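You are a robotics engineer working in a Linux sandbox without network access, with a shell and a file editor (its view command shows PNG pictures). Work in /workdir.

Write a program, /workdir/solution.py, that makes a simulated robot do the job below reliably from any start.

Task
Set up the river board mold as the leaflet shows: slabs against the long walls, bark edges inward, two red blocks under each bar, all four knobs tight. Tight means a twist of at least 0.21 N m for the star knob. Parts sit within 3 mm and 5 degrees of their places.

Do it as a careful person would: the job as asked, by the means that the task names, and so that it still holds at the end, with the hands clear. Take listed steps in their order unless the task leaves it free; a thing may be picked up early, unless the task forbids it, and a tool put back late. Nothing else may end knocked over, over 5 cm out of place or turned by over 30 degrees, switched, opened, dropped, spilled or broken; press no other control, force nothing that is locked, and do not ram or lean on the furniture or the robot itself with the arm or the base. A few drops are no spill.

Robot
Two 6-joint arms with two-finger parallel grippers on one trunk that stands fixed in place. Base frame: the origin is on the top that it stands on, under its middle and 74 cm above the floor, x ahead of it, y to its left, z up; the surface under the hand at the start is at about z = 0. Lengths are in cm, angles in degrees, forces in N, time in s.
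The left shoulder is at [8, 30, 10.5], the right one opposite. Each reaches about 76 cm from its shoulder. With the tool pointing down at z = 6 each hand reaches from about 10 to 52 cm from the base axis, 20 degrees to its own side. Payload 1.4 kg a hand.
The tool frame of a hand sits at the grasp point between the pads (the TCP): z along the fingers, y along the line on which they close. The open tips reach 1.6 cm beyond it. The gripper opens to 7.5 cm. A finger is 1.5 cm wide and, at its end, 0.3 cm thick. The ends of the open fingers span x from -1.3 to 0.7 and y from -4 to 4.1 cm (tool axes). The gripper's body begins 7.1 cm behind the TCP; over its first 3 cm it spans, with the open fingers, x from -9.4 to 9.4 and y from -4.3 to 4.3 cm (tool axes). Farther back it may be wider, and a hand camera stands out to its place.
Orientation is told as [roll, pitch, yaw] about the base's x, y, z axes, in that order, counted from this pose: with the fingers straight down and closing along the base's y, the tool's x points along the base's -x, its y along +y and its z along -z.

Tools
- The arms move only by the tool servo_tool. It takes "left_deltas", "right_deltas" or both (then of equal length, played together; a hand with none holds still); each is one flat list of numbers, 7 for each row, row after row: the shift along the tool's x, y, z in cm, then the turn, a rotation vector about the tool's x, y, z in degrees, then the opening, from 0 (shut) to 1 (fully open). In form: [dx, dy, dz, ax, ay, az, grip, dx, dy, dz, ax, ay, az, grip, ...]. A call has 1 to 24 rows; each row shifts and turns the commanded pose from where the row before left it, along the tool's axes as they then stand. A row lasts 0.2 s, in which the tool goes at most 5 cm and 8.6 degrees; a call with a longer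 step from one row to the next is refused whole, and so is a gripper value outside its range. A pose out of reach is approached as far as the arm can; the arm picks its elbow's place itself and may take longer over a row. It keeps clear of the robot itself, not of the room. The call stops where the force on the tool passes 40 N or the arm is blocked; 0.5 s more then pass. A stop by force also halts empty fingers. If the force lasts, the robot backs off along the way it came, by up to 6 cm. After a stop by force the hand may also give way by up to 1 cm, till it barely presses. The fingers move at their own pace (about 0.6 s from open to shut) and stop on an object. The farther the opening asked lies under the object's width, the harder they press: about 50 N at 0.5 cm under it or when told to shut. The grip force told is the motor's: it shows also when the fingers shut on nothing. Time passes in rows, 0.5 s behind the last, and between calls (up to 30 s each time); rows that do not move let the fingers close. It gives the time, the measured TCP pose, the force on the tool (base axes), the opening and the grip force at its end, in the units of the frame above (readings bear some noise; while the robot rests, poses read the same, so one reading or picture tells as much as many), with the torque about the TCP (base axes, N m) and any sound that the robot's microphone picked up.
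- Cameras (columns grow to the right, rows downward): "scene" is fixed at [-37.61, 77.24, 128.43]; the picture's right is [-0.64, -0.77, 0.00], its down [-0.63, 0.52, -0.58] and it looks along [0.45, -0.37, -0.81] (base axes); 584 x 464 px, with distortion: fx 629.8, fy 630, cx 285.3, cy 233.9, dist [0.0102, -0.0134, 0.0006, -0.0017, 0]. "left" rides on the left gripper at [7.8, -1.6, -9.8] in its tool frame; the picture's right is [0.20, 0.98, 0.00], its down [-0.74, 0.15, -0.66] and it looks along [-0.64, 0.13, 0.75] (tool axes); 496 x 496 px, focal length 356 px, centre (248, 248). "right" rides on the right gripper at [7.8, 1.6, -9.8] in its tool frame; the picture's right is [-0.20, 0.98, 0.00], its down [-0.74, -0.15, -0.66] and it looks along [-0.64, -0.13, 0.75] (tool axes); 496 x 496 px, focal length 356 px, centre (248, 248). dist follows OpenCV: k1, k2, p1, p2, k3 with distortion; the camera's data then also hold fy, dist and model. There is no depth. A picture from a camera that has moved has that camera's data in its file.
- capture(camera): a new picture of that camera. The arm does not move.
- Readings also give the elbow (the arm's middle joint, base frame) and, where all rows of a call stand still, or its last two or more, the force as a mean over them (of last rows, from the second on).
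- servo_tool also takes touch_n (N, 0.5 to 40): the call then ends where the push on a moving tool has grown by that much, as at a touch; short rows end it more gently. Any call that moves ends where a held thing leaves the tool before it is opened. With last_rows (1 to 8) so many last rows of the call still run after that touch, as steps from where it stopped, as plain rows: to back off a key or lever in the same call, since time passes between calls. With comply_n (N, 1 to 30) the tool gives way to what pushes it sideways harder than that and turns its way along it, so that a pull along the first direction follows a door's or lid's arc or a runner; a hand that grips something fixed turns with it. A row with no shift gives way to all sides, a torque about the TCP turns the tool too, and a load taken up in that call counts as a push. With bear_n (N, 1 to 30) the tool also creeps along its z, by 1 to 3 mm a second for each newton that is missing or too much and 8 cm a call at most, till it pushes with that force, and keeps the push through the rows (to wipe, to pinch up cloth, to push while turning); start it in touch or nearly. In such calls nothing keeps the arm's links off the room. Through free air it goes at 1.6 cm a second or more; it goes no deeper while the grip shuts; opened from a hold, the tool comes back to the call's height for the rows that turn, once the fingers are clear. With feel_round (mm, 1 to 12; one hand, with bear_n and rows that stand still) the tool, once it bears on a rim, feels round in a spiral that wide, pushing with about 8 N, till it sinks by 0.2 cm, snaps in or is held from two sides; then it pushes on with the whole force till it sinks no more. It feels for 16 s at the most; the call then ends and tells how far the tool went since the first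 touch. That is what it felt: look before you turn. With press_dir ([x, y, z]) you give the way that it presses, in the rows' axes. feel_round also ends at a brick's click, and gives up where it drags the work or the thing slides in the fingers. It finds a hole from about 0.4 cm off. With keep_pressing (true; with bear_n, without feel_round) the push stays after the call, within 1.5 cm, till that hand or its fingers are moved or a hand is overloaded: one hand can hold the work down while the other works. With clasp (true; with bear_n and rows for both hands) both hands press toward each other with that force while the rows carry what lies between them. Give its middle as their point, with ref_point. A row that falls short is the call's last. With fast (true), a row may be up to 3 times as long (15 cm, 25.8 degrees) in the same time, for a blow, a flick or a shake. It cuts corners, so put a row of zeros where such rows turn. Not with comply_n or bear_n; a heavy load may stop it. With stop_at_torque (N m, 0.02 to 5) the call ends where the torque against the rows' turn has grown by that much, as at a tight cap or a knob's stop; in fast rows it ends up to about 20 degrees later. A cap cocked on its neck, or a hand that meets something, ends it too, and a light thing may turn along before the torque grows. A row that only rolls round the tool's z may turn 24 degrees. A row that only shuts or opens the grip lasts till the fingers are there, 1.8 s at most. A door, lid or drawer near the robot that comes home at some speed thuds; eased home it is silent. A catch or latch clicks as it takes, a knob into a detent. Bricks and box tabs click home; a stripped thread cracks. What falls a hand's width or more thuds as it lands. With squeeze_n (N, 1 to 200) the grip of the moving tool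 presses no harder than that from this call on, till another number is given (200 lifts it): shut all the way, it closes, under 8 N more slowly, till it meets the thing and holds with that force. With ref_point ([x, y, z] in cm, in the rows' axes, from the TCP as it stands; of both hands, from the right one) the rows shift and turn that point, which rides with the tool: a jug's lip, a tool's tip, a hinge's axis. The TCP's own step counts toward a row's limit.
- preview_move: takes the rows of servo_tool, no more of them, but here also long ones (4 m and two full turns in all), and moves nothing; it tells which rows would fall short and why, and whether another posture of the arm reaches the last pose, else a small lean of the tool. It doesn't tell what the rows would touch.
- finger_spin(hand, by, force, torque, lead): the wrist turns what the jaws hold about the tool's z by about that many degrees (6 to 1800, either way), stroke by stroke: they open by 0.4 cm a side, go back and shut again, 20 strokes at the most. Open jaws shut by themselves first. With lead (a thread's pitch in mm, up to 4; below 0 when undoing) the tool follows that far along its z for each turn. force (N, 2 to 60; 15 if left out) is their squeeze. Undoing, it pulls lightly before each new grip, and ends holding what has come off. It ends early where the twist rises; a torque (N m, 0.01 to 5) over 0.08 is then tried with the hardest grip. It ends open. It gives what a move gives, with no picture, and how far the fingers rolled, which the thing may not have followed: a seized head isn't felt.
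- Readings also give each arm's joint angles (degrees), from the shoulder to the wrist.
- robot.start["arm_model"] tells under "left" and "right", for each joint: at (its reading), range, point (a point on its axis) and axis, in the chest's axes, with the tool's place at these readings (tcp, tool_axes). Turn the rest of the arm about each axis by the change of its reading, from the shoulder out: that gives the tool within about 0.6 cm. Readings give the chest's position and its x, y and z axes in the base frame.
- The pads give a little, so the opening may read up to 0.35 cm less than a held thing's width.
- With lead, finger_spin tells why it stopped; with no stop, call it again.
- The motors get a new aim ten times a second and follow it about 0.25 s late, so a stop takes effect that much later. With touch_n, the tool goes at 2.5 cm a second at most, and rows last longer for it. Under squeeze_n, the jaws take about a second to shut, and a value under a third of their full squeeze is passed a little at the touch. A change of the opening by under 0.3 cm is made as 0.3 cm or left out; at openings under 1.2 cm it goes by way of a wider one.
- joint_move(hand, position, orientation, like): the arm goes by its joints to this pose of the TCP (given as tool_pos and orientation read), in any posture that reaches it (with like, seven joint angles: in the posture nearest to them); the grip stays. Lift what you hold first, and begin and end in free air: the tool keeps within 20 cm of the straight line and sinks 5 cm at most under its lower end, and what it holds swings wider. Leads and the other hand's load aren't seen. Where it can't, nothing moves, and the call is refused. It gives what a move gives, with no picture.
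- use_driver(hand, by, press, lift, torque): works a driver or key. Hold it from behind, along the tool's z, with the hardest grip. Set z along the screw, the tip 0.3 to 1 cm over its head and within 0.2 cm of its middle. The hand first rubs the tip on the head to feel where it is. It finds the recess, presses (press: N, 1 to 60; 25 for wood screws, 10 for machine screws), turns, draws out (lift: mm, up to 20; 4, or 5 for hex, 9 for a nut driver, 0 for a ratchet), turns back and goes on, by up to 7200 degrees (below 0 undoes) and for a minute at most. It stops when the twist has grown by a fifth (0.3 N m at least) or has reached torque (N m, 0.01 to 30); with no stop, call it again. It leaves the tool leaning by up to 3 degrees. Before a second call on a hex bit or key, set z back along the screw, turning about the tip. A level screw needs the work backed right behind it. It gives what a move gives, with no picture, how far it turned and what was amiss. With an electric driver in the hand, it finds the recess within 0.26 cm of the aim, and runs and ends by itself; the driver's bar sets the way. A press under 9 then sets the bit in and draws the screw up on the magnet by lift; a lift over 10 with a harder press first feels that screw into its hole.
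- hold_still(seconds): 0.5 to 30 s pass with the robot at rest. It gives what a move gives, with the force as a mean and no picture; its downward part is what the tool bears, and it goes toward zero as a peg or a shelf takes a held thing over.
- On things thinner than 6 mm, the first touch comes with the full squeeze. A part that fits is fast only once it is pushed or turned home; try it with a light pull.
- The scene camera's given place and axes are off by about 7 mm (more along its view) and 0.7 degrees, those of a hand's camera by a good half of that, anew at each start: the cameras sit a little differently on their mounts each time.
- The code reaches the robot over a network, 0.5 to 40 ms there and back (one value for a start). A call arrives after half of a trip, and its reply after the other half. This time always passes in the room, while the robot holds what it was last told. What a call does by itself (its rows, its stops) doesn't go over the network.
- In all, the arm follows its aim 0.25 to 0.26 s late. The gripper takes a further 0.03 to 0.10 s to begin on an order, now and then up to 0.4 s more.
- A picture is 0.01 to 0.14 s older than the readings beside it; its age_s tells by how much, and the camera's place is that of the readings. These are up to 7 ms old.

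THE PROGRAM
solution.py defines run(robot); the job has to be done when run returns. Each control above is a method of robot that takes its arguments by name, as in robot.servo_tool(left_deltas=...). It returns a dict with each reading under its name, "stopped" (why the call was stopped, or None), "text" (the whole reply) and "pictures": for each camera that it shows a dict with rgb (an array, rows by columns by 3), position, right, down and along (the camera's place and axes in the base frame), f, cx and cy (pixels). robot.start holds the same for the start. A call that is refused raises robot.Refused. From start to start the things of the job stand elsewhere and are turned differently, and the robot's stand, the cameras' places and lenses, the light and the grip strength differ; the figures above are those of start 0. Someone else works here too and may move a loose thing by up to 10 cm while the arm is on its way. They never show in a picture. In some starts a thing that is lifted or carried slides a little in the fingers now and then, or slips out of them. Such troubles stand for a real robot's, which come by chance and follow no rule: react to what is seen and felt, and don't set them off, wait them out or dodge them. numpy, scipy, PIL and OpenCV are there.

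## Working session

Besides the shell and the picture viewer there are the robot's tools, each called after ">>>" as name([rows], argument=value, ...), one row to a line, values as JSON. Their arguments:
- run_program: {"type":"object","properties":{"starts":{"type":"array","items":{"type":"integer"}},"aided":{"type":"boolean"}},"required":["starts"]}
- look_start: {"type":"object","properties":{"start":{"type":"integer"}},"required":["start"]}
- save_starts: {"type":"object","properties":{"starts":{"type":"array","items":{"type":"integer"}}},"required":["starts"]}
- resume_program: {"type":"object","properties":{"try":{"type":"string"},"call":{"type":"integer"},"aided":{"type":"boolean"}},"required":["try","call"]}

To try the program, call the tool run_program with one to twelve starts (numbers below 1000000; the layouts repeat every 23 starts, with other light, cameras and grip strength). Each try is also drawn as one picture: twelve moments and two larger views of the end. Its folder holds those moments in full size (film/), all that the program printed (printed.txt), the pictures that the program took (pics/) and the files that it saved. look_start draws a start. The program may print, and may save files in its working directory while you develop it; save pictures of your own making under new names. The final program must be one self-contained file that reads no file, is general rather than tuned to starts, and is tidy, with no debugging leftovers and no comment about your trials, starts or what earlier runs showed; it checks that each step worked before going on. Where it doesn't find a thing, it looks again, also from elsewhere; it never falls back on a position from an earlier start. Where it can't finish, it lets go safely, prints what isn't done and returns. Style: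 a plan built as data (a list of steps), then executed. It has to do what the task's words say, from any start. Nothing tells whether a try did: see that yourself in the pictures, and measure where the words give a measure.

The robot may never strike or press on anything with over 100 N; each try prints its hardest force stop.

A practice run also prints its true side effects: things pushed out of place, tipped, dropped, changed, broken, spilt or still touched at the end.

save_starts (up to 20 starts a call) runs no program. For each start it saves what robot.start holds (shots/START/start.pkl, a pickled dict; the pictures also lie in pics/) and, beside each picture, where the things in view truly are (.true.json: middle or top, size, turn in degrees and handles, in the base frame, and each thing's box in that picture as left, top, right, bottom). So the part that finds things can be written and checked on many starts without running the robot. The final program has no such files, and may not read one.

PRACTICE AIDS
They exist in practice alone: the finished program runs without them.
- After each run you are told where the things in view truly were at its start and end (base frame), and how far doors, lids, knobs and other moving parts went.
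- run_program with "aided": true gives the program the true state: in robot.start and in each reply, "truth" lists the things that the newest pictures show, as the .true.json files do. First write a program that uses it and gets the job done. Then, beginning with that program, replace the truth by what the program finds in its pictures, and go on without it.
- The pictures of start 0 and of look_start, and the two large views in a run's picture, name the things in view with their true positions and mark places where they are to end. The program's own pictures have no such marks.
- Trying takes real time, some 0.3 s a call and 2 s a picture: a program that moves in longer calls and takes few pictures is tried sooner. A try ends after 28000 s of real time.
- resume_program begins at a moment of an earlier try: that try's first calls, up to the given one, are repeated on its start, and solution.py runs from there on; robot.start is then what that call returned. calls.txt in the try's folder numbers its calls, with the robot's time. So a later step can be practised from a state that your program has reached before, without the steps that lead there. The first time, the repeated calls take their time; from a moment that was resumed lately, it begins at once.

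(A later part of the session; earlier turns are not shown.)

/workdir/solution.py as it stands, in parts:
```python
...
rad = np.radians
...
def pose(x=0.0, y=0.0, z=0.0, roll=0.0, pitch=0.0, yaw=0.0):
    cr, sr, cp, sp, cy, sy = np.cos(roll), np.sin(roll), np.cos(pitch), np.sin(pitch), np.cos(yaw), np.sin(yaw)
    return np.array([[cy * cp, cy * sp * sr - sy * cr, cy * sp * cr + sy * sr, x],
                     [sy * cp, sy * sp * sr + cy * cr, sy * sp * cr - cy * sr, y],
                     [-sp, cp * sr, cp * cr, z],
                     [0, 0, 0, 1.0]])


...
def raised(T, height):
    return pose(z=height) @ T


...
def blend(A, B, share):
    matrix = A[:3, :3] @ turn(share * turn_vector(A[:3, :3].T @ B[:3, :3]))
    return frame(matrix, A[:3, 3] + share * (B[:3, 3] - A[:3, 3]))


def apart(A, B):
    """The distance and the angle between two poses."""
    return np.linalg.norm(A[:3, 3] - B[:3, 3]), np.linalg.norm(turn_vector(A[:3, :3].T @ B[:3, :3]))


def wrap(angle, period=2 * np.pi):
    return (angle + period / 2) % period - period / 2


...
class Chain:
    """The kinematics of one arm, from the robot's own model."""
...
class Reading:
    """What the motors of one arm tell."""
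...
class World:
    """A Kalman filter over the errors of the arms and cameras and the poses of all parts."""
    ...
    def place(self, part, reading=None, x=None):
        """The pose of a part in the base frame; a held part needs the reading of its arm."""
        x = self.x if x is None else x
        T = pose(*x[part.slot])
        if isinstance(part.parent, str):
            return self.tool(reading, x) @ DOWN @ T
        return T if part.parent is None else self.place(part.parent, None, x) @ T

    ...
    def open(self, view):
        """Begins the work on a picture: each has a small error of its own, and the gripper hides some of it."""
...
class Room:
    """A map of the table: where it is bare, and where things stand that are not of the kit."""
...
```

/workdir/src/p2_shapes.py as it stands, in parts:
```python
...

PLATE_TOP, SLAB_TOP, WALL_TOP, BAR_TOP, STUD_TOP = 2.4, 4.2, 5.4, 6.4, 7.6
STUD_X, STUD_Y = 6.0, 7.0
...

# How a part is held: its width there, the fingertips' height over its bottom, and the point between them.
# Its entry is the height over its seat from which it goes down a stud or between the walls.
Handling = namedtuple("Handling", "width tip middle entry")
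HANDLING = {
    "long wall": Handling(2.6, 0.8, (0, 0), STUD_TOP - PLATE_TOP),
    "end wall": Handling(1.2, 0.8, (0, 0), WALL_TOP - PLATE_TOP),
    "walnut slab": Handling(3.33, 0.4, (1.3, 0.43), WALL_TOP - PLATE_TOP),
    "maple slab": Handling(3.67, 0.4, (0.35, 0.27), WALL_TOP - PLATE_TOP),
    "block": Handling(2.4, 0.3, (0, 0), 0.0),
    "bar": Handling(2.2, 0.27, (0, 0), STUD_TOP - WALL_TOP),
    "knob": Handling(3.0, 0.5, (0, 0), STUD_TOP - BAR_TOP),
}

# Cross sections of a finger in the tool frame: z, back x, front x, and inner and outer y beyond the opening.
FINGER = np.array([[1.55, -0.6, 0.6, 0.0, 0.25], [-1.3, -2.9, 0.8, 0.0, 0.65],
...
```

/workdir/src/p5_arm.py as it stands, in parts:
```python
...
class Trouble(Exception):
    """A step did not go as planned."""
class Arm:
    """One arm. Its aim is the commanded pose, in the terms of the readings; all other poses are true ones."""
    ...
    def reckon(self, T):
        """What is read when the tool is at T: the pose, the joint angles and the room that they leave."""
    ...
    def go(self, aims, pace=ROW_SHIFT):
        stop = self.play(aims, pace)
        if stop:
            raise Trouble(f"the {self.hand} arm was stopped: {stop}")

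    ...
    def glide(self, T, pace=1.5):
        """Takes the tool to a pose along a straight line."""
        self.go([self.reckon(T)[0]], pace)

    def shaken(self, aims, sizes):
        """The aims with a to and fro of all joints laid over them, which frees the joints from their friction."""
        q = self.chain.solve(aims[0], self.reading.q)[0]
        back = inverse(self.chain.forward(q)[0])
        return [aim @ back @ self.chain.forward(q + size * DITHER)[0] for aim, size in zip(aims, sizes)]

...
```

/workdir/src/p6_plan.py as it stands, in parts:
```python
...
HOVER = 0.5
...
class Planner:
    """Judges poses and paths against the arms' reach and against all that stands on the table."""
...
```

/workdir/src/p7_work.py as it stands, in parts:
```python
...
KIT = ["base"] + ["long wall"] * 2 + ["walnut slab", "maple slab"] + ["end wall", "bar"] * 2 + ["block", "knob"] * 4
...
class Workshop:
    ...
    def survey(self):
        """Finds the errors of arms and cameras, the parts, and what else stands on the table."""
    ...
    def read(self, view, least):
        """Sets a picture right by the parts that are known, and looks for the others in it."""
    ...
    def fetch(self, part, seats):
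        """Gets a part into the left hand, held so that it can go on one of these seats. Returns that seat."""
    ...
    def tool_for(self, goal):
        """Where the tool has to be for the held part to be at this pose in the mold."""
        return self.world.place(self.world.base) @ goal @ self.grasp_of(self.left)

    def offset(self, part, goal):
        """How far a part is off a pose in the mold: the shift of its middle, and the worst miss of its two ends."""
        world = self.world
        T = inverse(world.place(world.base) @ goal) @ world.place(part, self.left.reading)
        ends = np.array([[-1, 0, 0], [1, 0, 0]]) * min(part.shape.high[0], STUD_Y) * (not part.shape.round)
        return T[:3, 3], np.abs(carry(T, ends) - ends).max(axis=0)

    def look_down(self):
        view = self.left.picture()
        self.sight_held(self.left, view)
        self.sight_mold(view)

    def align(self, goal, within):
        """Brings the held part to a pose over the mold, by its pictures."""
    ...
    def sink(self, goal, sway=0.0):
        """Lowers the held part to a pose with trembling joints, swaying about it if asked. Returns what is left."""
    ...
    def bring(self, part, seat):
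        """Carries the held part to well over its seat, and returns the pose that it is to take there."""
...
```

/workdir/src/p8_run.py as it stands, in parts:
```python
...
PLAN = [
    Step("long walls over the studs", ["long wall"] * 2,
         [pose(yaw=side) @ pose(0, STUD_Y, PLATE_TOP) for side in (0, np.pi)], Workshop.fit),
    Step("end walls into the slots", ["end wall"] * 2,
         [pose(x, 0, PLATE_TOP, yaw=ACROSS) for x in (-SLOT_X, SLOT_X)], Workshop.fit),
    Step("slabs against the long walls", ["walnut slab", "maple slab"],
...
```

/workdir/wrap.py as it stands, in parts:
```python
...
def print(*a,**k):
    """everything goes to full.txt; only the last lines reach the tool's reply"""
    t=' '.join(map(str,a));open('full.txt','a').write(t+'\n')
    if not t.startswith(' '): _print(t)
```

```bash
cd /workdir && cat src/p5_arm.py src/p6_plan.py
```

```text
# ---------------------------------------------------------------- moving an arm

ROW_SHIFT, ROW_TURN, ROWS_A_CALL = 3.5, rad(7.5), 24
DITHER = rad([0.6, 0.9, -0.9, 1.1, 1.1, 1.4])
FADING = (1, -0.9, 0.8, -0.7, 0.6, -0.5, 0.4, -0.3, 0.2, -0.1, 0)


class Trouble(Exception):
    """A step did not go as planned."""


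class Arm:
    """One arm. Its aim is the commanded pose, in the terms of the readings; all other poses are true ones."""

    def __init__(self, robot, hand, world):
        self.robot, self.hand, self.world = robot, hand, world
        self.chain = Chain(robot.start, hand)
        self.reading = Reading(robot.start, hand, self.chain)
        self.aim, self.opening, self.held = self.reading.tool, FULLY_OPEN, None

    def tool(self):
        return self.world.tool(self.reading)

    def truly(self, q):
        T, points, axes = self.chain.forward(q)
        return self.world.arm_error(self.hand, points, axes, self.world.x) @ T

    def reckon(self, T):
        """What is read when the tool is at T: the pose, the joint angles and the room that they leave."""
        read, (q, room) = T, self.chain.solve(T)
        for _ in range(2 if room > -0.3 else 0):
            error = self.world.arm_error(self.hand, *self.chain.forward(q)[1:], self.world.x)
            read = inverse(error) @ T @ inverse(pose(*self.world.x[self.world.glance]))
            q, room = self.chain.solve(read, q)
        return read, q, room

    def lifted(self, q, height):
        """A posture with the hand higher: straight up as far as it reaches, then by tipping the whole arm back."""
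        T = self.chain.forward(q)[0]
        for share in (1, 0.66, 0.33):
            higher, room = self.chain.solve(raised(T, share * height), q)
            if room > rad(2) and higher[2] > rad(8):
                break
        else:
            higher, share = q, 0
        return higher - [0, min(0.5, (1 - share) * height / np.linalg.norm(T[:2, 3] - self.chain.foot)), 0, 0, 0, 0]

    def note(self, reply):
        self.reading = Reading(reply, self.hand, self.chain)
        if reply["stopped"]:
            self.aim = self.reading.tool
        return reply["stopped"]

    def play(self, aims, pace=ROW_SHIFT, **options):
        """Leads the aim through these poses, and returns why it was stopped, if it was."""
        poses = [self.aim]
        for aim in aims:
            last = poses[-1]
            distance, angle = apart(last, aim)
            count = int(max(distance / pace, angle / ROW_TURN)) + 1
            poses += [blend(last, aim, (i + 1) / count) for i in range(count)]
        for first in range(0, len(poses) - 1, ROWS_A_CALL):
            chunk, rows = poses[first:first + ROWS_A_CALL + 1], []
            for before, after in zip(chunk, chunk[1:]):
                step = inverse(before) @ after
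                rows += [*step[:3, 3], *np.degrees(turn_vector(step[:3, :3])), self.opening / FULLY_OPEN]
            self.aim = chunk[-1]
            stop = self.note(self.robot.servo_tool(**{self.hand + "_deltas": [float(v) for v in rows]}, **options))
            if stop:
                return stop
        return None

    def joint_path(self, postures):
        """Postures in short steps, from that of the aim through the given ones."""
        path = [self.chain.solve(self.aim, self.reading.q)[0]]
        for q in postures:
            last = path[-1]
            count = int(np.max(np.abs(q - last) / rad([4, 3.5, 4, 6, 6, 6.5]))) + 1
            path += [last + (q - last) * (i + 1) / count for i in range(count)]
        return path

    def go(self, aims, pace=ROW_SHIFT):
        stop = self.play(aims, pace)
        if stop:
            raise Trouble(f"the {self.hand} arm was stopped: {stop}")

    def swing(self, postures):
        self.go([self.chain.forward(q)[0] for q in self.joint_path(postures)[1:]])

    def lift(self, height):
        self.swing([self.lifted(self.joint_path([])[0], height)])

    def glide(self, T, pace=1.5):
        """Takes the tool to a pose along a straight line."""
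        self.go([self.reckon(T)[0]], pace)

    def shaken(self, aims, sizes):
        """The aims with a to and fro of all joints laid over them, which frees the joints from their friction."""
        q = self.chain.solve(aims[0], self.reading.q)[0]
        back = inverse(self.chain.forward(q)[0])
        return [aim @ back @ self.chain.forward(q + size * DITHER)[0] for aim, size in zip(aims, sizes)]

    def settle(self, T, within=0.2, tries=2):
        """Brings the tool to rest at a pose in free air, till the readings agree with it."""
        wanted = self.reckon(T)[0]
        for again in range(tries):
            self.go([wanted] + self.shaken([wanted] * len(FADING), FADING), 1.5)
            distance, angle = apart(wanted, self.reading.tool)
            print('   settle %s %s' % (10*(self.reading.tool-wanted)[:3,3], np.degrees(turn_vector(self.reading.tool[:3,:3]@wanted[:3,:3].T))))  #DEV
            self.aim = blend(self.aim, self.reading.tool, 0.7 if again else 1)
            if distance + 6 * angle < within:
                break

    def grip(self, opening):
        self.opening = opening
        self.go([self.aim])

    def picture(self):
        view = View(self.robot.capture(camera=self.hand)["pictures"][self.hand], self.reading)
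        self.world.open(view)
        return view


# ---------------------------------------------------------------- choosing grasps, stopovers and paths

# The robot's own camera pole and the feet of its arms: x, y, radius, height.
POSTS = ((0, 0, 5.0, 80), (6, 30, 4.8, 13.5), (6, -30, 4.8, 13.5))
PITCHES = rad([0, -12, -22, -30, -36])
HOVER = 0.5

# A way to take a part: the tool's pose in the part's frame before and after the fingers shut, and their opening.
Take = namedtuple("Take", "arm approach grasp opening")


def alike(part, T):
    """The poses that are as good as T, by the part's symmetry."""
    return [T @ pose(yaw=yaw) for yaw in np.arange(0, 2 * np.pi - 0.01, part.shape.period or np.pi / 6)]


def grasps(part, pitch):
    handling = HANDLING[part.kind]
    height = handling.tip + 0.55 * np.cos(pitch) + 0.6 * abs(np.sin(pitch))
    spins = np.arange(0, 2 * np.pi - 0.01, min(np.pi, part.shape.period or np.pi / 6))
    return [pose(*handling.middle, height, 0, pitch, spin) @ DOWN @ pose(z=0.55 - FINGER_TIP) for spin in spins]


def rolled(part, grasp, roll):
    """A grasp tipped about a thin part's length. The part tips with it as the fingers shut."""
    pivot = HANDLING[part.kind].tip + 1.0
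    return pose(z=pivot + 1.2 * abs(np.sin(roll)), roll=roll) @ pose(z=-pivot) @ grasp


class Planner:
    """Judges poses and paths against the arms' reach and against all that stands on the table."""

    def __init__(self, world, room, arms):
        self.world, self.room, self.arms = world, room, arms

    def clearance(self, points, radii=0.0, skip=None):
        """The least gap between these balls and anything but the table and the part to be skipped."""
        z, cells = points[:, 2], self.room.cells(points)
        columns = [(gaps[cells], height) for height, gaps in self.room.gaps.items()]
        columns += [(np.hypot(points[:, 0] - x, points[:, 1] - y) - radius, height) for x, y, radius, height in POSTS]
        gaps = [np.maximum(beside, z - height) for beside, height in columns]
        for part in self.world.parts:
            if part.known and part is not skip and not isinstance(part.parent, str):
                local = carry(inverse(self.world.place(part)), points)
                if np.hypot(local[:, 0], local[:, 1]).min() < part.shape.high[0] + 9:
                    gaps += [np.maximum(low - local, local - high).max(axis=1) for low, high in part.shape.blocks]
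        return np.min(np.array(gaps) - radii)

    def hand_clearance(self, arm, T, opening, skip=None):
        points, radii = gripper_balls(arm.hand, round(opening, 1))
        return self.clearance(carry(T, points), radii, skip)

    def ease(self, arm, T, opening, part):
        """How freely the hand can be at T and lift from there: 2 at best, 0 if it cannot."""
        _, q, room = arm.reckon(T)
        if room < rad(2) or q[2] < rad(10):
            return 0
        gap = min(self.hand_clearance(arm, at, opening, part) for at in (T, arm.truly(arm.lifted(q, 3))))
        spare = arm.chain.limits[5, 1] - abs(q[5])
        return (gap > 0.2) * (min(gap / 1.5, 1) + min(room / rad(7), spare / rad(20), 1))

    def take_ease(self, arm, part, T):
        """The ease of taking a part with the tool at T, and the opening for it."""
        width = HANDLING[part.kind].width
        return max((self.ease(arm, T, opening, part) * worth, opening)
                   for opening, worth in ((min(width + 3.0, FULLY_OPEN), 1.0), (width + 1.6, 0.75)))

    def seat_ease(self, part, grasp, seat):
        """The ease of bringing a part so held down onto its seat, and the best of the like poses there."""
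        handling, arm = HANDLING[part.kind], self.arms["left"]
        best = (0, seat)
        for goal in alike(part, seat):
            T = self.world.place(self.world.base) @ goal @ grasp
            if arm.reckon(raised(T, handling.entry + HOVER + 0.2))[2] > rad(1.5):
                best = max(best, (self.ease(arm, T, handling.width + 0.6, part), goal), key=lambda option: option[0])
        return best

    def stopovers(self, part):
        """Free places on the table in easy reach of the left arm, the nearest first."""
        now, foot = self.world.place(part), self.arms["left"].chain.foot
        yaws = [0.0] if part.shape.round else heading(now) + np.arange(12) * np.pi / 6
        spots = [pose(*(foot + radius * np.array([np.cos(bearing), np.sin(bearing)])), yaw=yaw)
                 for radius in (25, 29, 33, 37, 41) for bearing in rad(np.arange(-84, 91, 6)) for yaw in yaws]
        spots.sort(key=lambda T: np.dot(apart(T, now), (1, 6)) + 0.6 * abs(np.linalg.norm(T[:2, 3] - foot) - 33))
        points = part.shape.points[part.shape.points[:, 2] == 0][::2]
        for T in spots:
            outline = carry(T, points)
            known = self.room.bare[self.room.cells(outline)] > 0
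            if known.mean() > 0.8 and self.clearance(outline, skip=part) > (3.0 if part.shape.round else 2.0):
                yield T

    def takes(self, part):
        """The ways to take a part from where it lies, the best first."""
        now, found = self.world.place(part), []
        for rolls in ([0], rad([-12, 12]), rad([-22, 22])) if part.kind == "end wall" else ([0],):
            for roll, pitch, arm in itertools.product(rolls, PITCHES, self.arms.values()):
                for grasp in grasps(part, pitch):
                    approach = rolled(part, grasp, roll)
                    ease, opening = self.take_ease(arm, part, now @ approach)
                    found += [(ease + 2 * pitch, Take(arm, approach, grasp, opening))] if ease else []
            if found:
                break
        return [take for _, take in sorted(found, key=lambda option: -option[0])]

    def route(self, part, seats):
        """The next carry of a part: a take, and either one of these seats or a stopover on the table."""
        left, takes = self.arms["left"], self.takes(part)
        steepest = np.cos(rad(5 if part.kind == "knob" else 25))
        for take in takes:
            if take.arm is left and -take.grasp[2, 2] > steepest:
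                ease, index = max((self.seat_ease(part, take.grasp, seat)[0], i) for i, seat in enumerate(seats))
                if ease:
                    return take, seats[index], None
        finals = [grasp for grasp in grasps(part, 0) if any(self.seat_ease(part, grasp, seat)[0] for seat in seats)]
        for wanted in (1.6, 0.01) if takes and finals else ():
            for spot in self.stopovers(part):
                if any(self.take_ease(left, part, spot @ grasp)[0] > wanted for grasp in finals):
                    for take, goal in itertools.product(takes[:3], alike(part, spot)):
                        if self.ease(take.arm, goal @ take.grasp, take.opening, part) > wanted:
                            return take, None, goal
        raise Trouble(f"no way to carry the {part.kind} was found")

    def path(self, arm, goal):
        """The postures through which an arm gets to the goal posture with room round its hand and load."""
        points, radii = gripper_balls(arm.hand, round(arm.opening, 1))
        if arm.held:
            load = carry(DOWN @ pose(*self.world.x[arm.held.slot]), arm.held.shape.points[::3])
            points, radii = np.r_[points, load], np.r_[radii, np.zeros(len(load))]
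        options, ends = [], (arm.joint_path([])[0], goal)
        heights = [arm.truly(q)[2, 3] for q in ends]
        for level in [h for h in (0, 9, 11, 13, 15.5, 18, 21, 25, 30) if h == 0 or h > min(heights)]:
            postures = [arm.lifted(q, max(0, level - height)) for q, height in zip(ends, heights)] + [goal]
            clouds = [carry(arm.truly(q), points) for q in arm.joint_path(postures)]
            gaps = np.array([min(self.clearance(cloud, radii), np.min(cloud[:, 2] - radii) - 2.5) for cloud in clouds])
            ramps = [gaps[end] + 0.25 * np.array([np.abs(cloud - clouds[end]).max() for cloud in clouds]) for end in (0, -1)]
            shortfall = np.max(np.minimum(2.2, np.minimum(*ramps)) - gaps)
            if shortfall < 0.3:
                return postures
            options.append((shortfall, postures))
        return min(options, key=lambda option: option[0])[1]
```

```bash
cd /workdir && cat src/p7_work.py src/p8_run.py; cat build.sh wrap.py dev.py rp.py
```

```text
# ---------------------------------------------------------------- the work

KIT = ["base"] + ["long wall"] * 2 + ["walnut slab", "maple slab"] + ["end wall", "bar"] * 2 + ["block", "knob"] * 4


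def vantage(swing, reach, side):
    """A posture from which a hand's camera looks steeply down, to the inner (1) or outer (-1) side of its arm."""
    shoulder, elbow, wrist, tilt = {"near": (-28, 102, 82, 22), "middle": (-10, 88, 81, 22), "far": (10, 66, 78, 27)}[reach]
    return rad([swing, shoulder, elbow, wrist, 90 - side * tilt, side * 104])


VANTAGES = {
    "left": [vantage(0, "near", -1), vantage(-20, "near", -1), vantage(-55, "middle", -1), vantage(-60, "far", -1),
             vantage(-40, "far", -1), vantage(-70, "far", 1), vantage(-90, "near", 1), vantage(-45, "near", 1),
             vantage(5, "middle", 1)],
    "right": [vantage(40, "middle", 1), vantage(45, "near", 1), vantage(15, "near", 1), vantage(-15, "near", 1),
              vantage(20, "middle", 1), vantage(45, "middle", -1)]}
PARKED = {"left": vantage(-25, "near", 1), "right": vantage(-30, "near", -1)}

STILL = np.r_[0.03, 0.03, 0, 0, 0, rad(0.1)]
IN_HAND = np.r_[0.3, 0.1, 0.3, rad([1.5, 2.5, 1.5])]
SEATED = np.r_[0.12, 0.12, 0.12, rad([0.7, 0.7, 1.0])]
SLAB_GAP = 1.15
KNOB_TORQUE = 0.32


class Workshop:
    """The two arms, what is known of the table, and the skills that the plan calls on."""

    def __init__(self, robot):
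        self.robot, self.world, self.room = robot, World(KIT), Room()
        self.arms = {hand: Arm(robot, hand, self.world) for hand in ("left", "right")}
        self.left = self.arms["left"]
        self.planner = Planner(self.world, self.room, self.arms)

    # ---- looking

    def survey(self):
        """Finds the errors of arms and cameras, the parts, and what else stands on the table."""
        world, views = self.world, []
        for hand, arm in self.arms.items():
            world.match_fingers(View(self.robot.start["pictures"][hand], arm.reading))
            arm.swing([arm.lifted(arm.reading.q, 6), PARKED[hand] if hand == "right" else VANTAGES[hand][0]])
        for hand, arm in self.arms.items():
            for q in VANTAGES[hand]:
                arm.swing([q])
                views.append(arm.picture())
            arm.swing([PARKED[hand]])
        prior = world.P.copy()
        for view in views:
            self.read(view, least=0.8)
        world.P = prior
        for part in world.parts:
            world.loosen(part.slot, lying(2.0, rad(6)))
        for view in views:
            self.read(view, least=0.62)
            self.room.add(world, view)
        self.room.finish()
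        print('survey',sum(p.known for p in world.parts),np.degrees(world.x[:6]))  #DEV

    def read(self, view, least):
        """Sets a picture right by the parts that are known, and looks for the others in it."""
        world = self.world
        world.open(view)
        known = world.in_view(view)
        share = world.match(view, known) if known else None
        absent = set()
        for part in world.parts if share is None or share > 0.45 else ():
            if not part.known and part.kind not in absent and not discover(world, view, part, least):
                absent.add(part.kind)

    def seek(self, part):
        """Looks for a part from above, first where it was last and then all over the table."""
        world, last = self.world, self.world.place(part)[:2, 3]
        part.known = False
        looks = [(arm, q + [shift, 0, 0, 0, 0, 0], shift) for shift in (0, rad(-11))
                 for hand, arm in self.arms.items() for q in VANTAGES[hand]]
        looks.sort(key=lambda look: np.linalg.norm(look[0].truly(look[1])[:2, 3] - last) - 200 * look[2])
        for arm, q, _ in looks:
            self.travel(arm, q)
            view = arm.picture()
            if discover(world, view, part, 0.62):
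                return
        raise Trouble(f"the {part.kind} was not found")

    def sight_loose(self, arm, part):
        """Looks at a part that lies on the table."""
        world, view = self.world, arm.picture()
        if not (world.follow(view, [part], [lying(0.5, rad(2.5))], 0.7)
                or discover(world, view, part, 0.62, world.place(part)[:2, 3], 13)):
            self.seek(part)

    def sight_held(self, arm, view):
        """Measures how the part sits in the fingers."""
        part = arm.held
        if abs(arm.reading.opening - HANDLING[part.kind].width) > 0.75:
            raise Trouble(f"the {part.kind} is not in the fingers")
        if not self.world.follow(view, [part], [0.25 * IN_HAND, IN_HAND, IN_HAND * [3, 1, 2, 1, 4, 1]], 0.65):
            raise Trouble(f"the {part.kind} does not show in the fingers")
        print('   held',np.r_[self.world.x[part.slot[:3]],np.degrees(self.world.x[part.slot[3:]])],arm.reading.opening)  #DEV

    def sight_mold(self, view):
        """Sets the picture right by the base and what is seated on it."""
        world = self.world
        parts = [world.base] + [part for part in world.parts if part.known and part.parent is world.base]
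        if world.follow(view, parts, [STILL, lying(0.4, rad(1.5))], 0.55) is False:
            raise Trouble("the mold is not where it was")

    # ---- carrying

    def travel(self, arm, q):
        """Takes an arm to a posture, with the other one out of its way."""
        for other in self.arms.values():
            if other is not arm and np.abs(other.reading.q - PARKED[other.hand]).max() > 0.1:
                other.swing(self.planner.path(other, PARKED[other.hand]))
        arm.swing(self.planner.path(arm, q))

    def travel_over(self, arm, T, height):
        _, q, room = arm.reckon(T)
        if room < 0:
            raise Trouble(f"the {arm.hand} arm does not reach")
        self.travel(arm, arm.lifted(q, height))

    def grasp_of(self, arm):
        """The tool's pose in the frame of the part that it holds."""
        return inverse(DOWN @ pose(*self.world.x[arm.held.slot]))

    def pick(self, part, take):
        """Takes a part from the table. Tells whether it did: it does not if the part was moved meanwhile."""
        world, arm = self.world, take.arm
        planned, height = world.place(part), part.shape.height + 1.3
        arm.opening = take.opening
        self.travel_over(arm, planned @ take.approach, height)
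        here = arm.reading
        self.sight_loose(arm, part)
        now = world.place(part)
        if part.shape.round:
            now = min(alike(part, now), key=lambda T: apart(T, planned)[1])
        distance, angle = apart(now, planned)
        print(' pick',part.kind,arm.hand,numbers(now)[[0,1,5]],'moved %.2f %.1f'%(distance,np.degrees(angle)))  #DEV
        T = now @ take.approach
        if arm.reading is not here or distance > 1.5 or angle > rad(15) or arm.reckon(T)[2] < rad(0.5):
            return False
        q = arm.reckon(T)[1]
        arm.swing([arm.lifted(q, height), arm.lifted(q, 0.6)])
        arm.settle(T)
        arm.grip(0)
        arm.held = part
        world.put(part, arm.hand, DOWN @ inverse(take.grasp), IN_HAND)
        arm.lift(2.5)
        self.sight_held(arm, arm.picture())
        return True

    def let_go(self, arm, opening, parent, T, spread):
        """Opens the fingers on a part that rests at T."""
        part = arm.held
        arm.aim = blend(arm.aim, arm.reading.tool, 0.5)
        arm.grip(opening)
        arm.held = None
        self.world.put(part, parent, T, spread)

    def set_down(self, arm, goal, opening):
        """Puts the held part on the table."""
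        part = arm.held
        self.travel_over(arm, goal @ self.grasp_of(arm), 2.5)
        self.sight_held(arm, arm.picture())
        T = goal @ self.grasp_of(arm)
        arm.settle(raised(T, 0.6), tries=1)
        arm.glide(raised(T, -0.5), pace=0.3)
        x, y, *_, yaw = numbers(self.world.place(part, arm.reading))
        print(' set down',numbers(self.world.place(part, arm.reading)))  #DEV
        self.let_go(arm, opening, None, pose(x, y, yaw=yaw), lying(0.2, rad(1.5)))
        arm.lift(part.shape.height + 1.5)

    def fetch(self, part, seats):
        """Gets a part into the left hand, held so that it can go on one of these seats. Returns that seat."""
        for _ in range(7):
            if not part.known:
                self.seek(part)
            take, seat, stopover = self.planner.route(part, seats)
            if self.pick(part, take):
                if seat is not None:
                    return seat
                self.set_down(take.arm, stopover, take.opening)
        raise Trouble(f"the {part.kind} could not be taken")

    # ---- seating

    def tool_for(self, goal):
        """Where the tool has to be for the held part to be at this pose in the mold."""
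        return self.world.place(self.world.base) @ goal @ self.grasp_of(self.left)

    def offset(self, part, goal):
        """How far a part is off a pose in the mold: the shift of its middle, and the worst miss of its two ends."""
        world = self.world
        T = inverse(world.place(world.base) @ goal) @ world.place(part, self.left.reading)
        ends = np.array([[-1, 0, 0], [1, 0, 0]]) * min(part.shape.high[0], STUD_Y) * (not part.shape.round)
        return T[:3, 3], np.abs(carry(T, ends) - ends).max(axis=0)

    def look_down(self):
        view = self.left.picture()
        self.sight_held(self.left, view)
        self.sight_mold(view)

    def align(self, goal, within):
        """Brings the held part to a pose over the mold, by its pictures."""
        arm = self.left
        for _ in range(3):
            arm.settle(self.tool_for(goal), within=0.15)
            self.look_down()
            shift, miss = self.offset(arm.held, goal)
            print('  align',10*shift,10*miss)  #DEV
            if miss[:2].max() < within:
                return

    def sink(self, goal, sway=0.0):
        """Lowers the held part to a pose with trembling joints, swaying about it if asked. Returns what is left."""
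        arm = self.left
        start, end = arm.aim, arm.reckon(self.tool_for(goal))[0]
        count = max(6, int(apart(start, end)[0] / 0.45))
        aims = [blend(start, end, (i + 1) / count) for i in range(count)]
        sizes = 0.6 * (-1) ** np.arange(count + 2) * np.r_[np.ones(count), 0.6, 0]
        aims = arm.shaken(aims + [end] * 2, sizes)
        for i in range(16 if sway else 0):
            size = sway * min(1, (i + 1) / 3, (15 - i) / 6)
            aims.append(pose(size * np.cos(1.1 * i), size * np.sin(1.1 * i)) @ end @ pose(yaw=size * np.sin(1.9 * i) / 12))
        arm.go(aims)
        shift, miss = self.offset(arm.held, goal)
        print('  sink',sway,10*shift,10*miss,arm.reading.force)  #DEV
        return shift[2]

    def insert(self, goal):
        """Leads the held part through its entry and down onto its seat."""
        arm = self.left
        entry = HANDLING[arm.held.kind].entry
        for _ in range(4):
            self.align(raised(goal, entry + HOVER), within=0.07)
            if any(self.sink(raised(goal, entry - 0.8), sway) < 0.4 for sway in (0, 0.45, 0.75)):
                if any(self.sink(raised(goal, -0.45), sway) < 0.65 for sway in (0, 0.4)):
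                    return
            self.look_down()
            arm.glide(self.tool_for(raised(goal, entry + HOVER)), pace=0.6)
        raise Trouble(f"the {arm.held.kind} does not go in")

    def bring(self, part, seat):
        """Carries the held part to well over its seat, and returns the pose that it is to take there."""
        arm, entry = self.left, HANDLING[part.kind].entry
        ease, goal = self.planner.seat_ease(part, self.grasp_of(arm), seat)
        if not ease:
            raise Trouble(f"the {part.kind} cannot be seated as it is held")
        self.travel_over(arm, self.tool_for(raised(goal, entry + HOVER)), 1.5)
        self.look_down()
        return goal

    def release(self, goal, spare):
        """Lets go of a seated part and draws the fingers up."""
        arm, part = self.left, self.left.held
        self.let_go(arm, arm.reading.opening + spare, self.world.base, goal, SEATED)
        arm.lift(max(3.0, HANDLING[part.kind].entry + 0.5))

    def inspect(self, part, goal):
        """Looks at a seated part and returns how far its ends are off their places."""
        arm = self.left
        arm.opening = FULLY_OPEN
        arm.lift(2.0)
        view = arm.picture()
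        part.known = False
        self.sight_mold(view)
        part.known = True
        if not self.world.follow(view, [part], [0 * SEATED, 4 * SEATED], 0.6):
            raise Trouble(f"the {part.kind} does not show at its place")
        shift, miss = self.offset(part, goal)
        print(' INSPECT',part.kind,10*shift,10*miss)  #DEV
        return shift, miss

    def fit(self, part, seat):
        """Seats a wall or a bar."""
        goal = self.bring(part, seat)
        self.insert(goal)
        self.release(goal, 1.4)
        self.inspect(part, goal)

    def lay_slab(self, part, seat):
        """Lowers a slab a finger's width off its wall, then pushes it there."""
        arm = self.left
        goal = self.bring(part, seat)
        self.insert(goal)
        self.release(goal, 0.7)
        home = goal @ pose(y=SLAB_GAP)
        for extra in (0.5, 0.9, 1.3):
            handling = HANDLING[part.kind]
            bark = self.world.place(self.world.base) @ home @ pose(handling.middle[0], SLAB_BACK - handling.width - 0.4, 0.6 + FINGER_TIP)
            spin = min((DOWN, pose(yaw=np.pi) @ DOWN), key=lambda T: apart(bark @ T, arm.tool())[1])
            start = bark @ pose(y=-SLAB_GAP - 0.7) @ spin
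            arm.opening = 0
            arm.swing([arm.lifted(arm.reckon(start)[1], 3.5)])
            arm.settle(raised(start, 2.0), tries=1)
            arm.glide(start, pace=0.6)
            arm.glide(bark @ pose(y=extra) @ spin, pace=0.25)
            print('  push',numbers(inverse(bark)@arm.tool())[:3],arm.reading.force)  #DEV
            arm.glide(bark @ pose(y=-0.7) @ spin, pace=0.6)
            arm.lift(3.5)
            self.world.put(part, self.world.base, home, SEATED)
            if self.inspect(part, home)[1][1] < 0.17:
                return

    def lay_block(self, part, seat):
        goal = self.bring(part, seat)
        self.align(raised(goal, HOVER), within=0.1)
        self.sink(raised(goal, -0.25))
        self.release(goal, 1.2)
        self.inspect(part, goal)

    def screw(self, part, seat):
        arm = self.left
        goal = self.bring(part, seat)
        entry = HANDLING[part.kind].entry
        self.align(raised(goal, entry + HOVER), within=0.07)
        self.sink(raised(goal, entry - 0.6))


def unused():
    pass


# ---------------------------------------------------------------- the plan

Step = namedtuple("Step", "name kinds seats skill")
ACROSS = np.pi / 2

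PLAN = [
    Step("long walls over the studs", ["long wall"] * 2,
         [pose(yaw=side) @ pose(0, STUD_Y, PLATE_TOP) for side in (0, np.pi)], Workshop.fit),
    Step("end walls into the slots", ["end wall"] * 2,
         [pose(x, 0, PLATE_TOP, yaw=ACROSS) for x in (-SLOT_X, SLOT_X)], Workshop.fit),
    Step("slabs against the long walls", ["walnut slab", "maple slab"],
         [pose(yaw=side) @ pose(0, WALL_FACE - SLAB_BACK - SLAB_GAP, PLATE_TOP) for side in (0, np.pi)], Workshop.lay_slab),
    Step("blocks on the slabs", ["block"] * 4,
         [pose(x, y, SLAB_TOP) for x in (-STUD_X, STUD_X) for y in (-BLOCK_Y, BLOCK_Y)], Workshop.lay_block),
    Step("bars over the studs", ["bar"] * 2,
         [pose(x, 0, WALL_TOP, yaw=ACROSS) for x in (-STUD_X, STUD_X)], Workshop.fit),
    Step("knobs tight", ["knob"] * 4,
         [pose(x, y, BAR_TOP) for x in (-STUD_X, STUD_X) for y in (-STUD_Y, STUD_Y)], Workshop.screw),
]


def run(robot):
    np.set_printoptions(precision=2,suppress=True,linewidth=200)  #DEV
    shop = Workshop(robot)
    shop.survey()
    for step in PLAN:
        seats = list(step.seats)
        parts = [part for part in shop.world.parts if part.kind in step.kinds]
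        parts.sort(key=lambda part: np.linalg.norm(shop.world.place(part)[:2, 3] - shop.left.chain.foot))
        for part in parts:
            seat = shop.fetch(part, seats)
            step.skill(shop, part, seat)
            seats = [other for other in seats if other is not seat]
            if part.kind == "knob": return  #DEV
#!/bin/sh
# usage: build.sh [extra.py]  -> dev build ;  build.sh final
cd /workdir
if [ "$1" = final ]; then cat src/p*.py > solution.py; else cat src/p*.py $1 wrap.py > solution.py; fi
python3 -m py_compile solution.py && wc -l solution.py


# ======== DEV WRAPPER
import pickle as _pk, time as _tm, traceback as _tb
def _pack(r):
    r=dict(r);r.pop('truth',None) if False else None
    if r.get('pictures'): r['pictures']={k:dict(p,rgb=cv2.imencode('.png',p['rgb'])[1]) for k,p in r['pictures'].items()}
    return r
class _Log:
    def __init__(s,robot): s.robot=robot;s.start=robot.start;s.Refused=robot.Refused;s.log=[('start',{},_pack(robot.start))];s.t=0
    def __getattr__(s,name):
        def f(**k):
            t=_tm.time()
            try: r=getattr(s.robot,name)(**k)
            except s.Refused as e: s.log.append((name,k,str(e)));raise
            s.t+=_tm.time()-t;s.log.append((name,k,_pack(r)));return r
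        return f
_run=run
def run(robot):
    L=_Log(robot);t=_tm.time()
    try: _run(L)
    except SystemExit: pass
    except Exception: print(_tb.format_exc()[-500:])
    _pk.dump(L.log,open('log.pkl','wb'))
    print('calls',len(L.log),'pics',sum(l[0]=='capture' for l in L.log),'real %.0f robot %.0f'%(_tm.time()-t,L.t))
    print('\n'.join(_SUM[-25:]))
_SUM=[];_lines=[];_print=print
def print(*a,**k):
    """everything goes to full.txt; only the last lines reach the tool's reply"""
    t=' '.join(map(str,a));open('full.txt','a').write(t+'\n')
    if not t.startswith(' '): _print(t)
import sys,pickle,glob,time,json
import numpy as np
np.set_printoptions(precision=2,suppress=True,linewidth=220)
_src=''.join(open(f).read() for f in sorted(glob.glob('/workdir/src/p*.py')))
open('/tmp/allsrc.py','w').write(_src)
exec(compile(_src,'/tmp/allsrc.py','exec'))
from sheet import sheet
def overlay(W,view,parts=None,s=2):
    im=cv2.resize(view.rgb,None,fx=s,fy=s,interpolation=cv2.INTER_CUBIC)
    m=cv2.resize(view.clear,None,fx=s,fy=s)==0; im[m]=(im[m]*0.8+[0,0,40]).astype('uint8')
    parts=parts if parts is not None else W.in_view(view)
    if parts:
        S=W.sight(view,parts)
        if len(S.pixels):
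            st,off=view.edges(S.pixels,S.normals,4)
            ok=((st>0.25)&(np.abs(off)<1.3)).any(1)
            for p,o in zip(S.pixels,ok): cv2.circle(im,tuple(int(v*16) for v in (p+0.5)*s-0.5),12*s//2+4,(0,255,0) if o else (255,0,255),-1,cv2.LINE_AA,4)
    return im
def truth_pose(t):
    n=t['name'];x,y,z=t['centre'];a=rad(t['yaw'])
    k={'mold base':'base','long white wall':'long wall','yellow end wall':'end wall','clamp bar':'bar','dark walnut slab':'walnut slab','pale maple slab':'maple slab','red block':'block','star knob':'knob'}.get(n)
    if k in('end wall','bar'): a+=np.pi/2
    if k=='knob': a+=np.pi/6
    return k,pose(x,y,t['foot_top_z'][0],0,0,a)

def unpack(r):
    if isinstance(r,dict) and r.get('pictures'): r=dict(r,pictures={k:dict(p,rgb=cv2.imdecode(p['rgb'],1)) for k,p in r['pictures'].items()})
    return r
def load(run): return pickle.load(open(glob.glob(f'/workdir/runs/{run}*/log.pkl')[-1],'rb'))
class EndOfLog(BaseException): pass
class Replay:
    class Refused(Exception): pass
    def __init__(s,run,strict=True): s.log=load(run);s.start=unpack(s.log[0][2]);s.i=0;s.strict=strict
    def __getattr__(s,name):
        def f(**k):
            s.i+=1
            if s.i>=len(s.log) or s.log[s.i][0]!=name: raise EndOfLog(f'{s.i} {name}')
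            r=s.log[s.i][2]
            if isinstance(r,str): raise s.Refused(r)
            return unpack(r)
        return f
def views_of(run):
    L=load(run);st=unpack(L[0][2]);K={h:Chain(st,h) for h in('left','right')};last=st;V=[]
    for n,k,r in L[1:]:
        if n=='capture':
            h=k['camera'];V.append(View(unpack(r)['pictures'][h],Reading(last,h,K[h]) if h in K else None))
        elif isinstance(r,dict) and 'left_tool_pos' in r: last=r
    return st,V
def truths(s):
    T={}
    for f in glob.glob(f'/workdir/shots/{s%23}/pics/*.true.json'):
        for t in json.load(open(f))['things']: T[(t['name'],tuple(t['centre']))]=t
    return [a for a in map(truth_pose,T.values()) if a[0]]
from dev import *
import io,contextlib
def replay(name,quiet=True):
    """re-runs the current sources against a log; returns overlays made after each picture"""
    R=Replay(name);ims=[];S={}
    orig=Arm.picture
    def flush():
        if 'v' in S:
            v=S.pop('v');W=S['w'];ims.append((R.i,overlay(W,v)))
    def pic(self):
        v=orig(self);S['v']=v;S['w']=self.world;return v
    op=Arm.play
    def play(self,*a,**k): flush();return op(self,*a,**k)
    Arm.picture=pic;Arm.play=play
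    ol=Workshop.let_go
    try:
        with contextlib.redirect_stdout(io.StringIO() if quiet else sys.stdout): run(R)
    except (EndOfLog,Trouble) as e: print('end',e)
    flush();Arm.picture=orig;Arm.play=op
    return ims
if __name__=='__main__':
    ims=replay(sys.argv[1]);print(len(ims),[i for i,_ in ims])
    pickle.dump(ims,open('/tmp/ims.pkl','wb'))
    k=[int(a) for a in sys.argv[2:]];sheet([ims[i][1] for i in k],'view/a.png',cols=3,size=620)
```

View /workdir/start0/pics/000_scene.png

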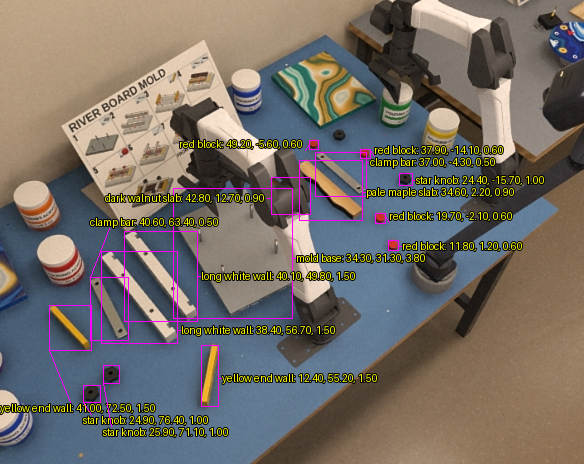

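```bash
cd /workdir && ls runs | tail -20; cat sheet.py; cat x1.py | head -60; cat x2.py; ls runs/012* runs/013*| head -40
```

```text
002_start1
004_start0
005_start0
006_start0
007_start0
008_start0
009_start0
010_start1
011_start0
011_start1
011_start2
011_start3
012_start0
012_start1
013_start0
013_start1
014_start1
014_start4
014_start5
from PIL import Image, ImageDraw
import numpy as np
def sheet(ims,f,cols=5,size=400,labels=None):
    rows=(len(ims)+cols-1)//cols
    h=int(size*ims[0].shape[0]/ims[0].shape[1])
    W=Image.new('RGB',(size*cols,h*rows))
    for i,im in enumerate(ims):
        I=Image.fromarray(np.ascontiguousarray(im)).resize((size,h),Image.LANCZOS)
        ImageDraw.Draw(I).text((3,3),str(labels[i] if labels else i),fill=(255,255,0))
        W.paste(I,(size*(i%cols),h*(i//cols)))
    W.save(f)
def _ins(self,goal):
    arm=self.left;entry=5.2;W=self.world
    self.align(raised(goal, entry + HOVER), within=0.07)
    any(self.sink(raised(goal, entry - 0.8), sway) < 0.4 for sway in (0, 0.45, 0.75))
    out=[]
    for k,h in enumerate(np.arange(entry-1.1,-.6,-.4)):
        arm.glide(self.tool_for(raised(goal,h)),pace=.2)
        if k%2==0 or k<6: self.look_down()
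        n=numbers(inverse(W.place(W.base)@goal)@W.place(arm.held,arm.reading))
        out.append('%.1f %s %s hp %.1f F %s'%(h,n[:3],np.degrees(n[3:]),np.degrees(W.x[arm.held.slot[4]]),arm.reading.force))
    print('\n'.join(out));raise SystemExit
Workshop.insert=_ins
def run(robot):
    np.set_printoptions(precision=2,suppress=True,linewidth=200)
    W=World(['base']);a=Arm(robot,'left',W);K=a.chain
    a.swing([a.lifted(a.reading.q,3)])
    rng=np.random.default_rng(0)
    I=rad([.6,.9,.9,1.2,1.2,1.5]);C=rad([.6,.9,-.9,1.1,1.1,1.4])
    slow=np.repeat([1,-.75,.55,-.4,.25,0],2)
    tri=np.array([1,0,-.8,0,.62,0,-.47,0,.33,0,-.2,0])
    modes={'I':(I,FADING),'C':(C,FADING),'C1.7':(1.7*C,FADING),'Cslow':(C,slow),'C1.5slow':(1.5*C,slow),'C1.5tri':(1.5*C,tri),'Islow':(I,slow),'Clong':(1.2*C,np.repeat([1,-.85,.72,-.6,.5,-.41,.33,-.26,.2,-.14,0],2))}
    for name,(amp,seq) in modes.items():
        E=[]
        for k in range(7):
            T=pose(*(np.array([28,22,12.5])+rng.uniform(-1,1,3)),*rad(rng.uniform(-1,1,3)))@pose(yaw=.6)@DOWN
            q=K.solve(T)[0];b=inverse(K.forward(q)[0])
            a.go([T]+[T@b@K.forward(q+s*amp)[0] for s in seq])
            m=a.reading.tool;E.append(np.r_[10*(m-T)[:3,3],np.degrees(K.solve(m,q)[0]-q)])
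        E=np.array(E);print('%-9s'%name,E.mean(0)[:3],E.std(0))
runs/012_start0:
calls.txt
film
film.png
log.pkl
pics
printed.txt
solution.py

runs/012_start1:
calls.txt
film
film.png
log.pkl
pics
printed.txt
solution.py

runs/013_start0:
calls.txt
film
film.png
full.txt
log.pkl
pics
printed.txt
solution.py

runs/013_start1:
calls.txt
film
film.png
full.txt
log.pkl
pics
printed.txt
solution.py
```

```bash
cd /workdir && python3 - <<'E'
import re
def sub(f,a,b,n=1):
    s=open(f).read(); assert a in s,(f,a); open(f,'w').write(s.replace(a,b) if n==0 else s.replace(a,b,n))
sub('src/p5_arm.py','DITHER = rad([0.6, 0.9, -0.9, 1.1, 1.1, 1.4])','DITHER = rad([1.0, 1.5, -1.5, 1.9, 1.9, 2.4])')
s=open('src/p2_shapes.py').read()
a=s.index('# How a part is held');b=s.index('# Cross sections of a finger')
s=s[:a]+'''# How a part is held: its width there, the fingertips' height over its bottom, and the point between them.
# Its ledges are the heights over its seat at which it may catch: on a stud's tip or shoulder, or on the walls.
Handling = namedtuple("Handling", "width tip middle ledges")
HANDLING = {
    "long wall": Handling(2.6, 0.8, (0, 0), (STUD_TOP - PLATE_TOP, SHOULDER - PLATE_TOP)),
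    "end wall": Handling(1.2, 0.8, (0, 0), (WALL_TOP - PLATE_TOP,)),
    "walnut slab": Handling(3.33, 0.4, (1.3, 0.43), (WALL_TOP - PLATE_TOP,)),
    "maple slab": Handling(3.67, 0.4, (0.35, 0.27), (WALL_TOP - PLATE_TOP,)),
    "block": Handling(2.4, 0.3, (0, 0), (0.0,)),
    "bar": Handling(2.2, 0.27, (0, 0), (STUD_TOP - WALL_TOP, SHOULDER - WALL_TOP)),
    "knob": Handling(3.0, 0.5, (0, 0), (STUD_TOP - BAR_TOP,)),
}

'''+s[b:]
s=s.replace('PLATE_TOP, SLAB_TOP, WALL_TOP, BAR_TOP, STUD_TOP = 2.4, 4.2, 5.4, 6.4, 7.6','PLATE_TOP, SLAB_TOP, WALL_TOP, SHOULDER, BAR_TOP, STUD_TOP = 2.4, 4.2, 5.4, 5.95, 6.4, 7.6')
open('src/p2_shapes.py','w').write(s)
sub('src/p6_plan.py','handling.entry','handling.ledges[0]')
sub('src/p7_work.py','.entry','.ledges[0]',0)
s=open('src/p7_work.py').read()
a=s.index('    def sink(');b=s.index('    def bring(')
s=s[:a]+'''    def sink(self, goal, height, sway=0.0):
        """Lowers the held part to a height over its seat with trembling joints, swaying there if asked.

        Returns the height that it has got to.
        """
        arm = self.left
        start, end = arm.aim, arm.reckon(self.tool_for(raised(goal, height)))[0]
        count = max(6, int(apart(start, end)[0] / 0.4))
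        aims = [blend(start, end, (i + 1) / count) for i in range(count)] + [end] * 3
        for i in range(15 if sway else 0):
            size = sway * min(1, (i + 1) / 3, (14 - i) / 6)
            aims.append(pose(size * np.cos(1.1 * i), size * np.sin(1.1 * i)) @ end @ pose(yaw=size * np.sin(1.9 * i) / 12))
        sizes = 0.6 * (-1) ** np.arange(len(aims)) * np.minimum(1, np.arange(len(aims))[::-1] / 4)
        arm.go(arm.shaken(aims, sizes))
        shift, miss = self.offset(arm.held, goal)
        print('  sink %.2f sway %.2f'%(height,sway),10*shift,10*miss,arm.reading.force)  #DEV
        return shift[2]

    def pass_ledge(self, goal, ledge):
        """Leads the held part past a height at which it may catch. It never leans on it by more than a few newtons."""
        low = max(ledge - 0.9, -0.35)
        for again in range(2):
            if any(self.sink(goal, low, sway) < ledge - 0.35 for sway in (0, 0.3, 0.5, 0.7)):
                return True
            self.align(raised(goal, ledge + HOVER), within=0.07)
        return False

    def insert(self, goal):
        """Leads the held part past its ledges and down onto its seat."""
        arm = self.left
        ledges = HANDLING[arm.held.kind].ledges
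        for _ in range(3):
            self.align(raised(goal, ledges[0] + HOVER), within=0.07)
            if all(self.pass_ledge(goal, ledge) for ledge in ledges):
                if any(self.sink(goal, -0.45, sway) < 0.2 for sway in (0, 0.3, 0.5)):
                    return
            self.look_down()
            arm.glide(self.tool_for(raised(goal, ledges[0] + HOVER)), pace=0.6)
        raise Trouble(f"the {arm.held.kind} does not go in")

'''+s[b:]
s=s.replace('self.sink(raised(goal, -0.25))','self.sink(goal, -0.25)').replace('self.sink(raised(goal, entry - 0.6))','self.sink(goal, entry - 0.6)')
s=s.replace('''

def unused():
    pass
''','')
open('src/p7_work.py','w').write(s)
s=open('src/p8_run.py').read()
a=s.index('def run(robot)')
s=s[:a]+'''def carry_out(shop, step):
    """Seats the parts of one step, the nearest first."""
    parts = [part for part in shop.world.parts if part.kind in step.kinds]
    while any(part.seat is None for part in parts):
        checkpoint(shop)  #DEV
        part = min((part for part in parts if part.seat is None),
                   key=lambda part: np.linalg.norm(shop.world.place(part)[:2, 3] - shop.left.chain.foot))
        free = [i for i in range(len(step.seats)) if all(other.seat != i for other in parts)]
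        index = free[shop.fetch(part, [step.seats[i] for i in free])]
        step.skill(shop, part, step.seats[index])
        part.seat = index
        if part.kind == "knob": raise SystemExit  #DEV


def run(robot):
    np.set_printoptions(precision=2,suppress=True,linewidth=200)  #DEV
    shop = Workshop(robot)
    if not restore(shop):  #DEV
        pass  #DEV
    shop.survey()
    for step in PLAN:
        carry_out(shop, step)
'''
s=s.replace('''    if not restore(shop):  #DEV
        pass  #DEV
''','')
open('src/p8_run.py','w').write(s)
sub('src/p6_plan.py','return take, seats[index], None','return take, index, None')
sub('src/p6_plan.py','either one of these seats or a stopover','either the number of one of these seats or a stopover')
sub('src/p7_work.py','Returns that seat.','Returns its number.')
E
cat >> wrap.py <<'E'
# ---- checkpoints for resume_program
RESUME=globals().get('RESUME')
def checkpoint(shop,tag=''):
    W=shop.world;n=len(shop.robot.log)-1+_BASE[0]
    ix=lambda p: W.parts.index(p) if isinstance(p,Part) else p
    S=dict(x=W.x,P=W.P,parts=[(ix(p.parent),p.known,p.seat,{k:v for k,v in vars(p).items() if k not in('parent','known','seat','shape','slot','kind')}) for p in W.parts],room={k:v for k,v in vars(shop.room).items() if k!='grid'},
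           arms={h:dict(aim=a.aim,opening=a.opening,held=ix(a.held),chain=vars(a.chain),reading=vars(a.reading)) for h,a in shop.arms.items()})
    import zlib;open('state_%d.pkl'%n,'wb').write(zlib.compress(_pk.dumps(S)))
    print(' == checkpoint',n,tag,'t=%.0f'%next(l[2]['time_s'] for l in shop.robot.log[::-1] if isinstance(l[2],dict) and 'time_s' in l[2]))
_BASE=[0]
def restore(robot,blob):
    import zlib;S=_pk.loads(zlib.decompress(blob))
    shop=Workshop.__new__(Workshop);shop.robot=robot;W=shop.world=World(KIT);shop.room=Room();vars(shop.room).update(S['room'])
    W.x,W.P=S['x'],S['P'];px=lambda i: W.parts[i] if isinstance(i,int) else i
    for p,(a,k,s,e) in zip(W.parts,S['parts']): p.parent,p.known,p.seat=px(a),k,s;vars(p).update(e)
    shop.arms={}
    for h,d in S['arms'].items():
        a=shop.arms[h]=Arm.__new__(Arm);a.robot,a.hand,a.world=robot,h,W
        a.chain=Chain.__new__(Chain);vars(a.chain).update(d['chain']);a.reading=Reading.__new__(Reading);vars(a.reading).update(d['reading'])
        a.aim,a.opening,a.held=d['aim'],d['opening'],px(d['held'])
    shop.left=shop.arms['left'];shop.planner=Planner(W,shop.room,shop.arms)
    return shop
if RESUME:
    import base64;_BASE[0]=RESUME[0];_W=Workshop
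    def _new(robot):
        global Workshop
        Workshop=_W;s=restore(robot,base64.b64decode(RESUME[1]));s.survey=lambda:None;return s
    Workshop=_new
E
cat > build.sh <<'E'
#!/bin/sh
# usage: build.sh [extra.py] [RUN CALL]  -> dev build ;  build.sh final
cd /workdir
if [ "$1" = final ]; then cat src/p*.py | grep -v '#DEV$' > solution.py
else
  cat src/p*.py $1 > solution.py
  if [ -n "$2" ]; then echo "RESUME=($3,'$(base64 -w0 runs/$2*/state_$3.pkl)')" >> solution.py; fi
  cat wrap.py >> solution.py
fi
python3 -m py_compile solution.py && wc -l solution.py
E
echo "def checkpoint(*a): pass" >> dev.py; ./build.sh; head -5 runs/013_start0/calls.txt
```

```text
1407 solution.py
1 4.7 s servo_tool
2 9.3 s servo_tool
3 10.1 s servo_tool
4 10.1 s capture
5 11.9 s servo_tool
```

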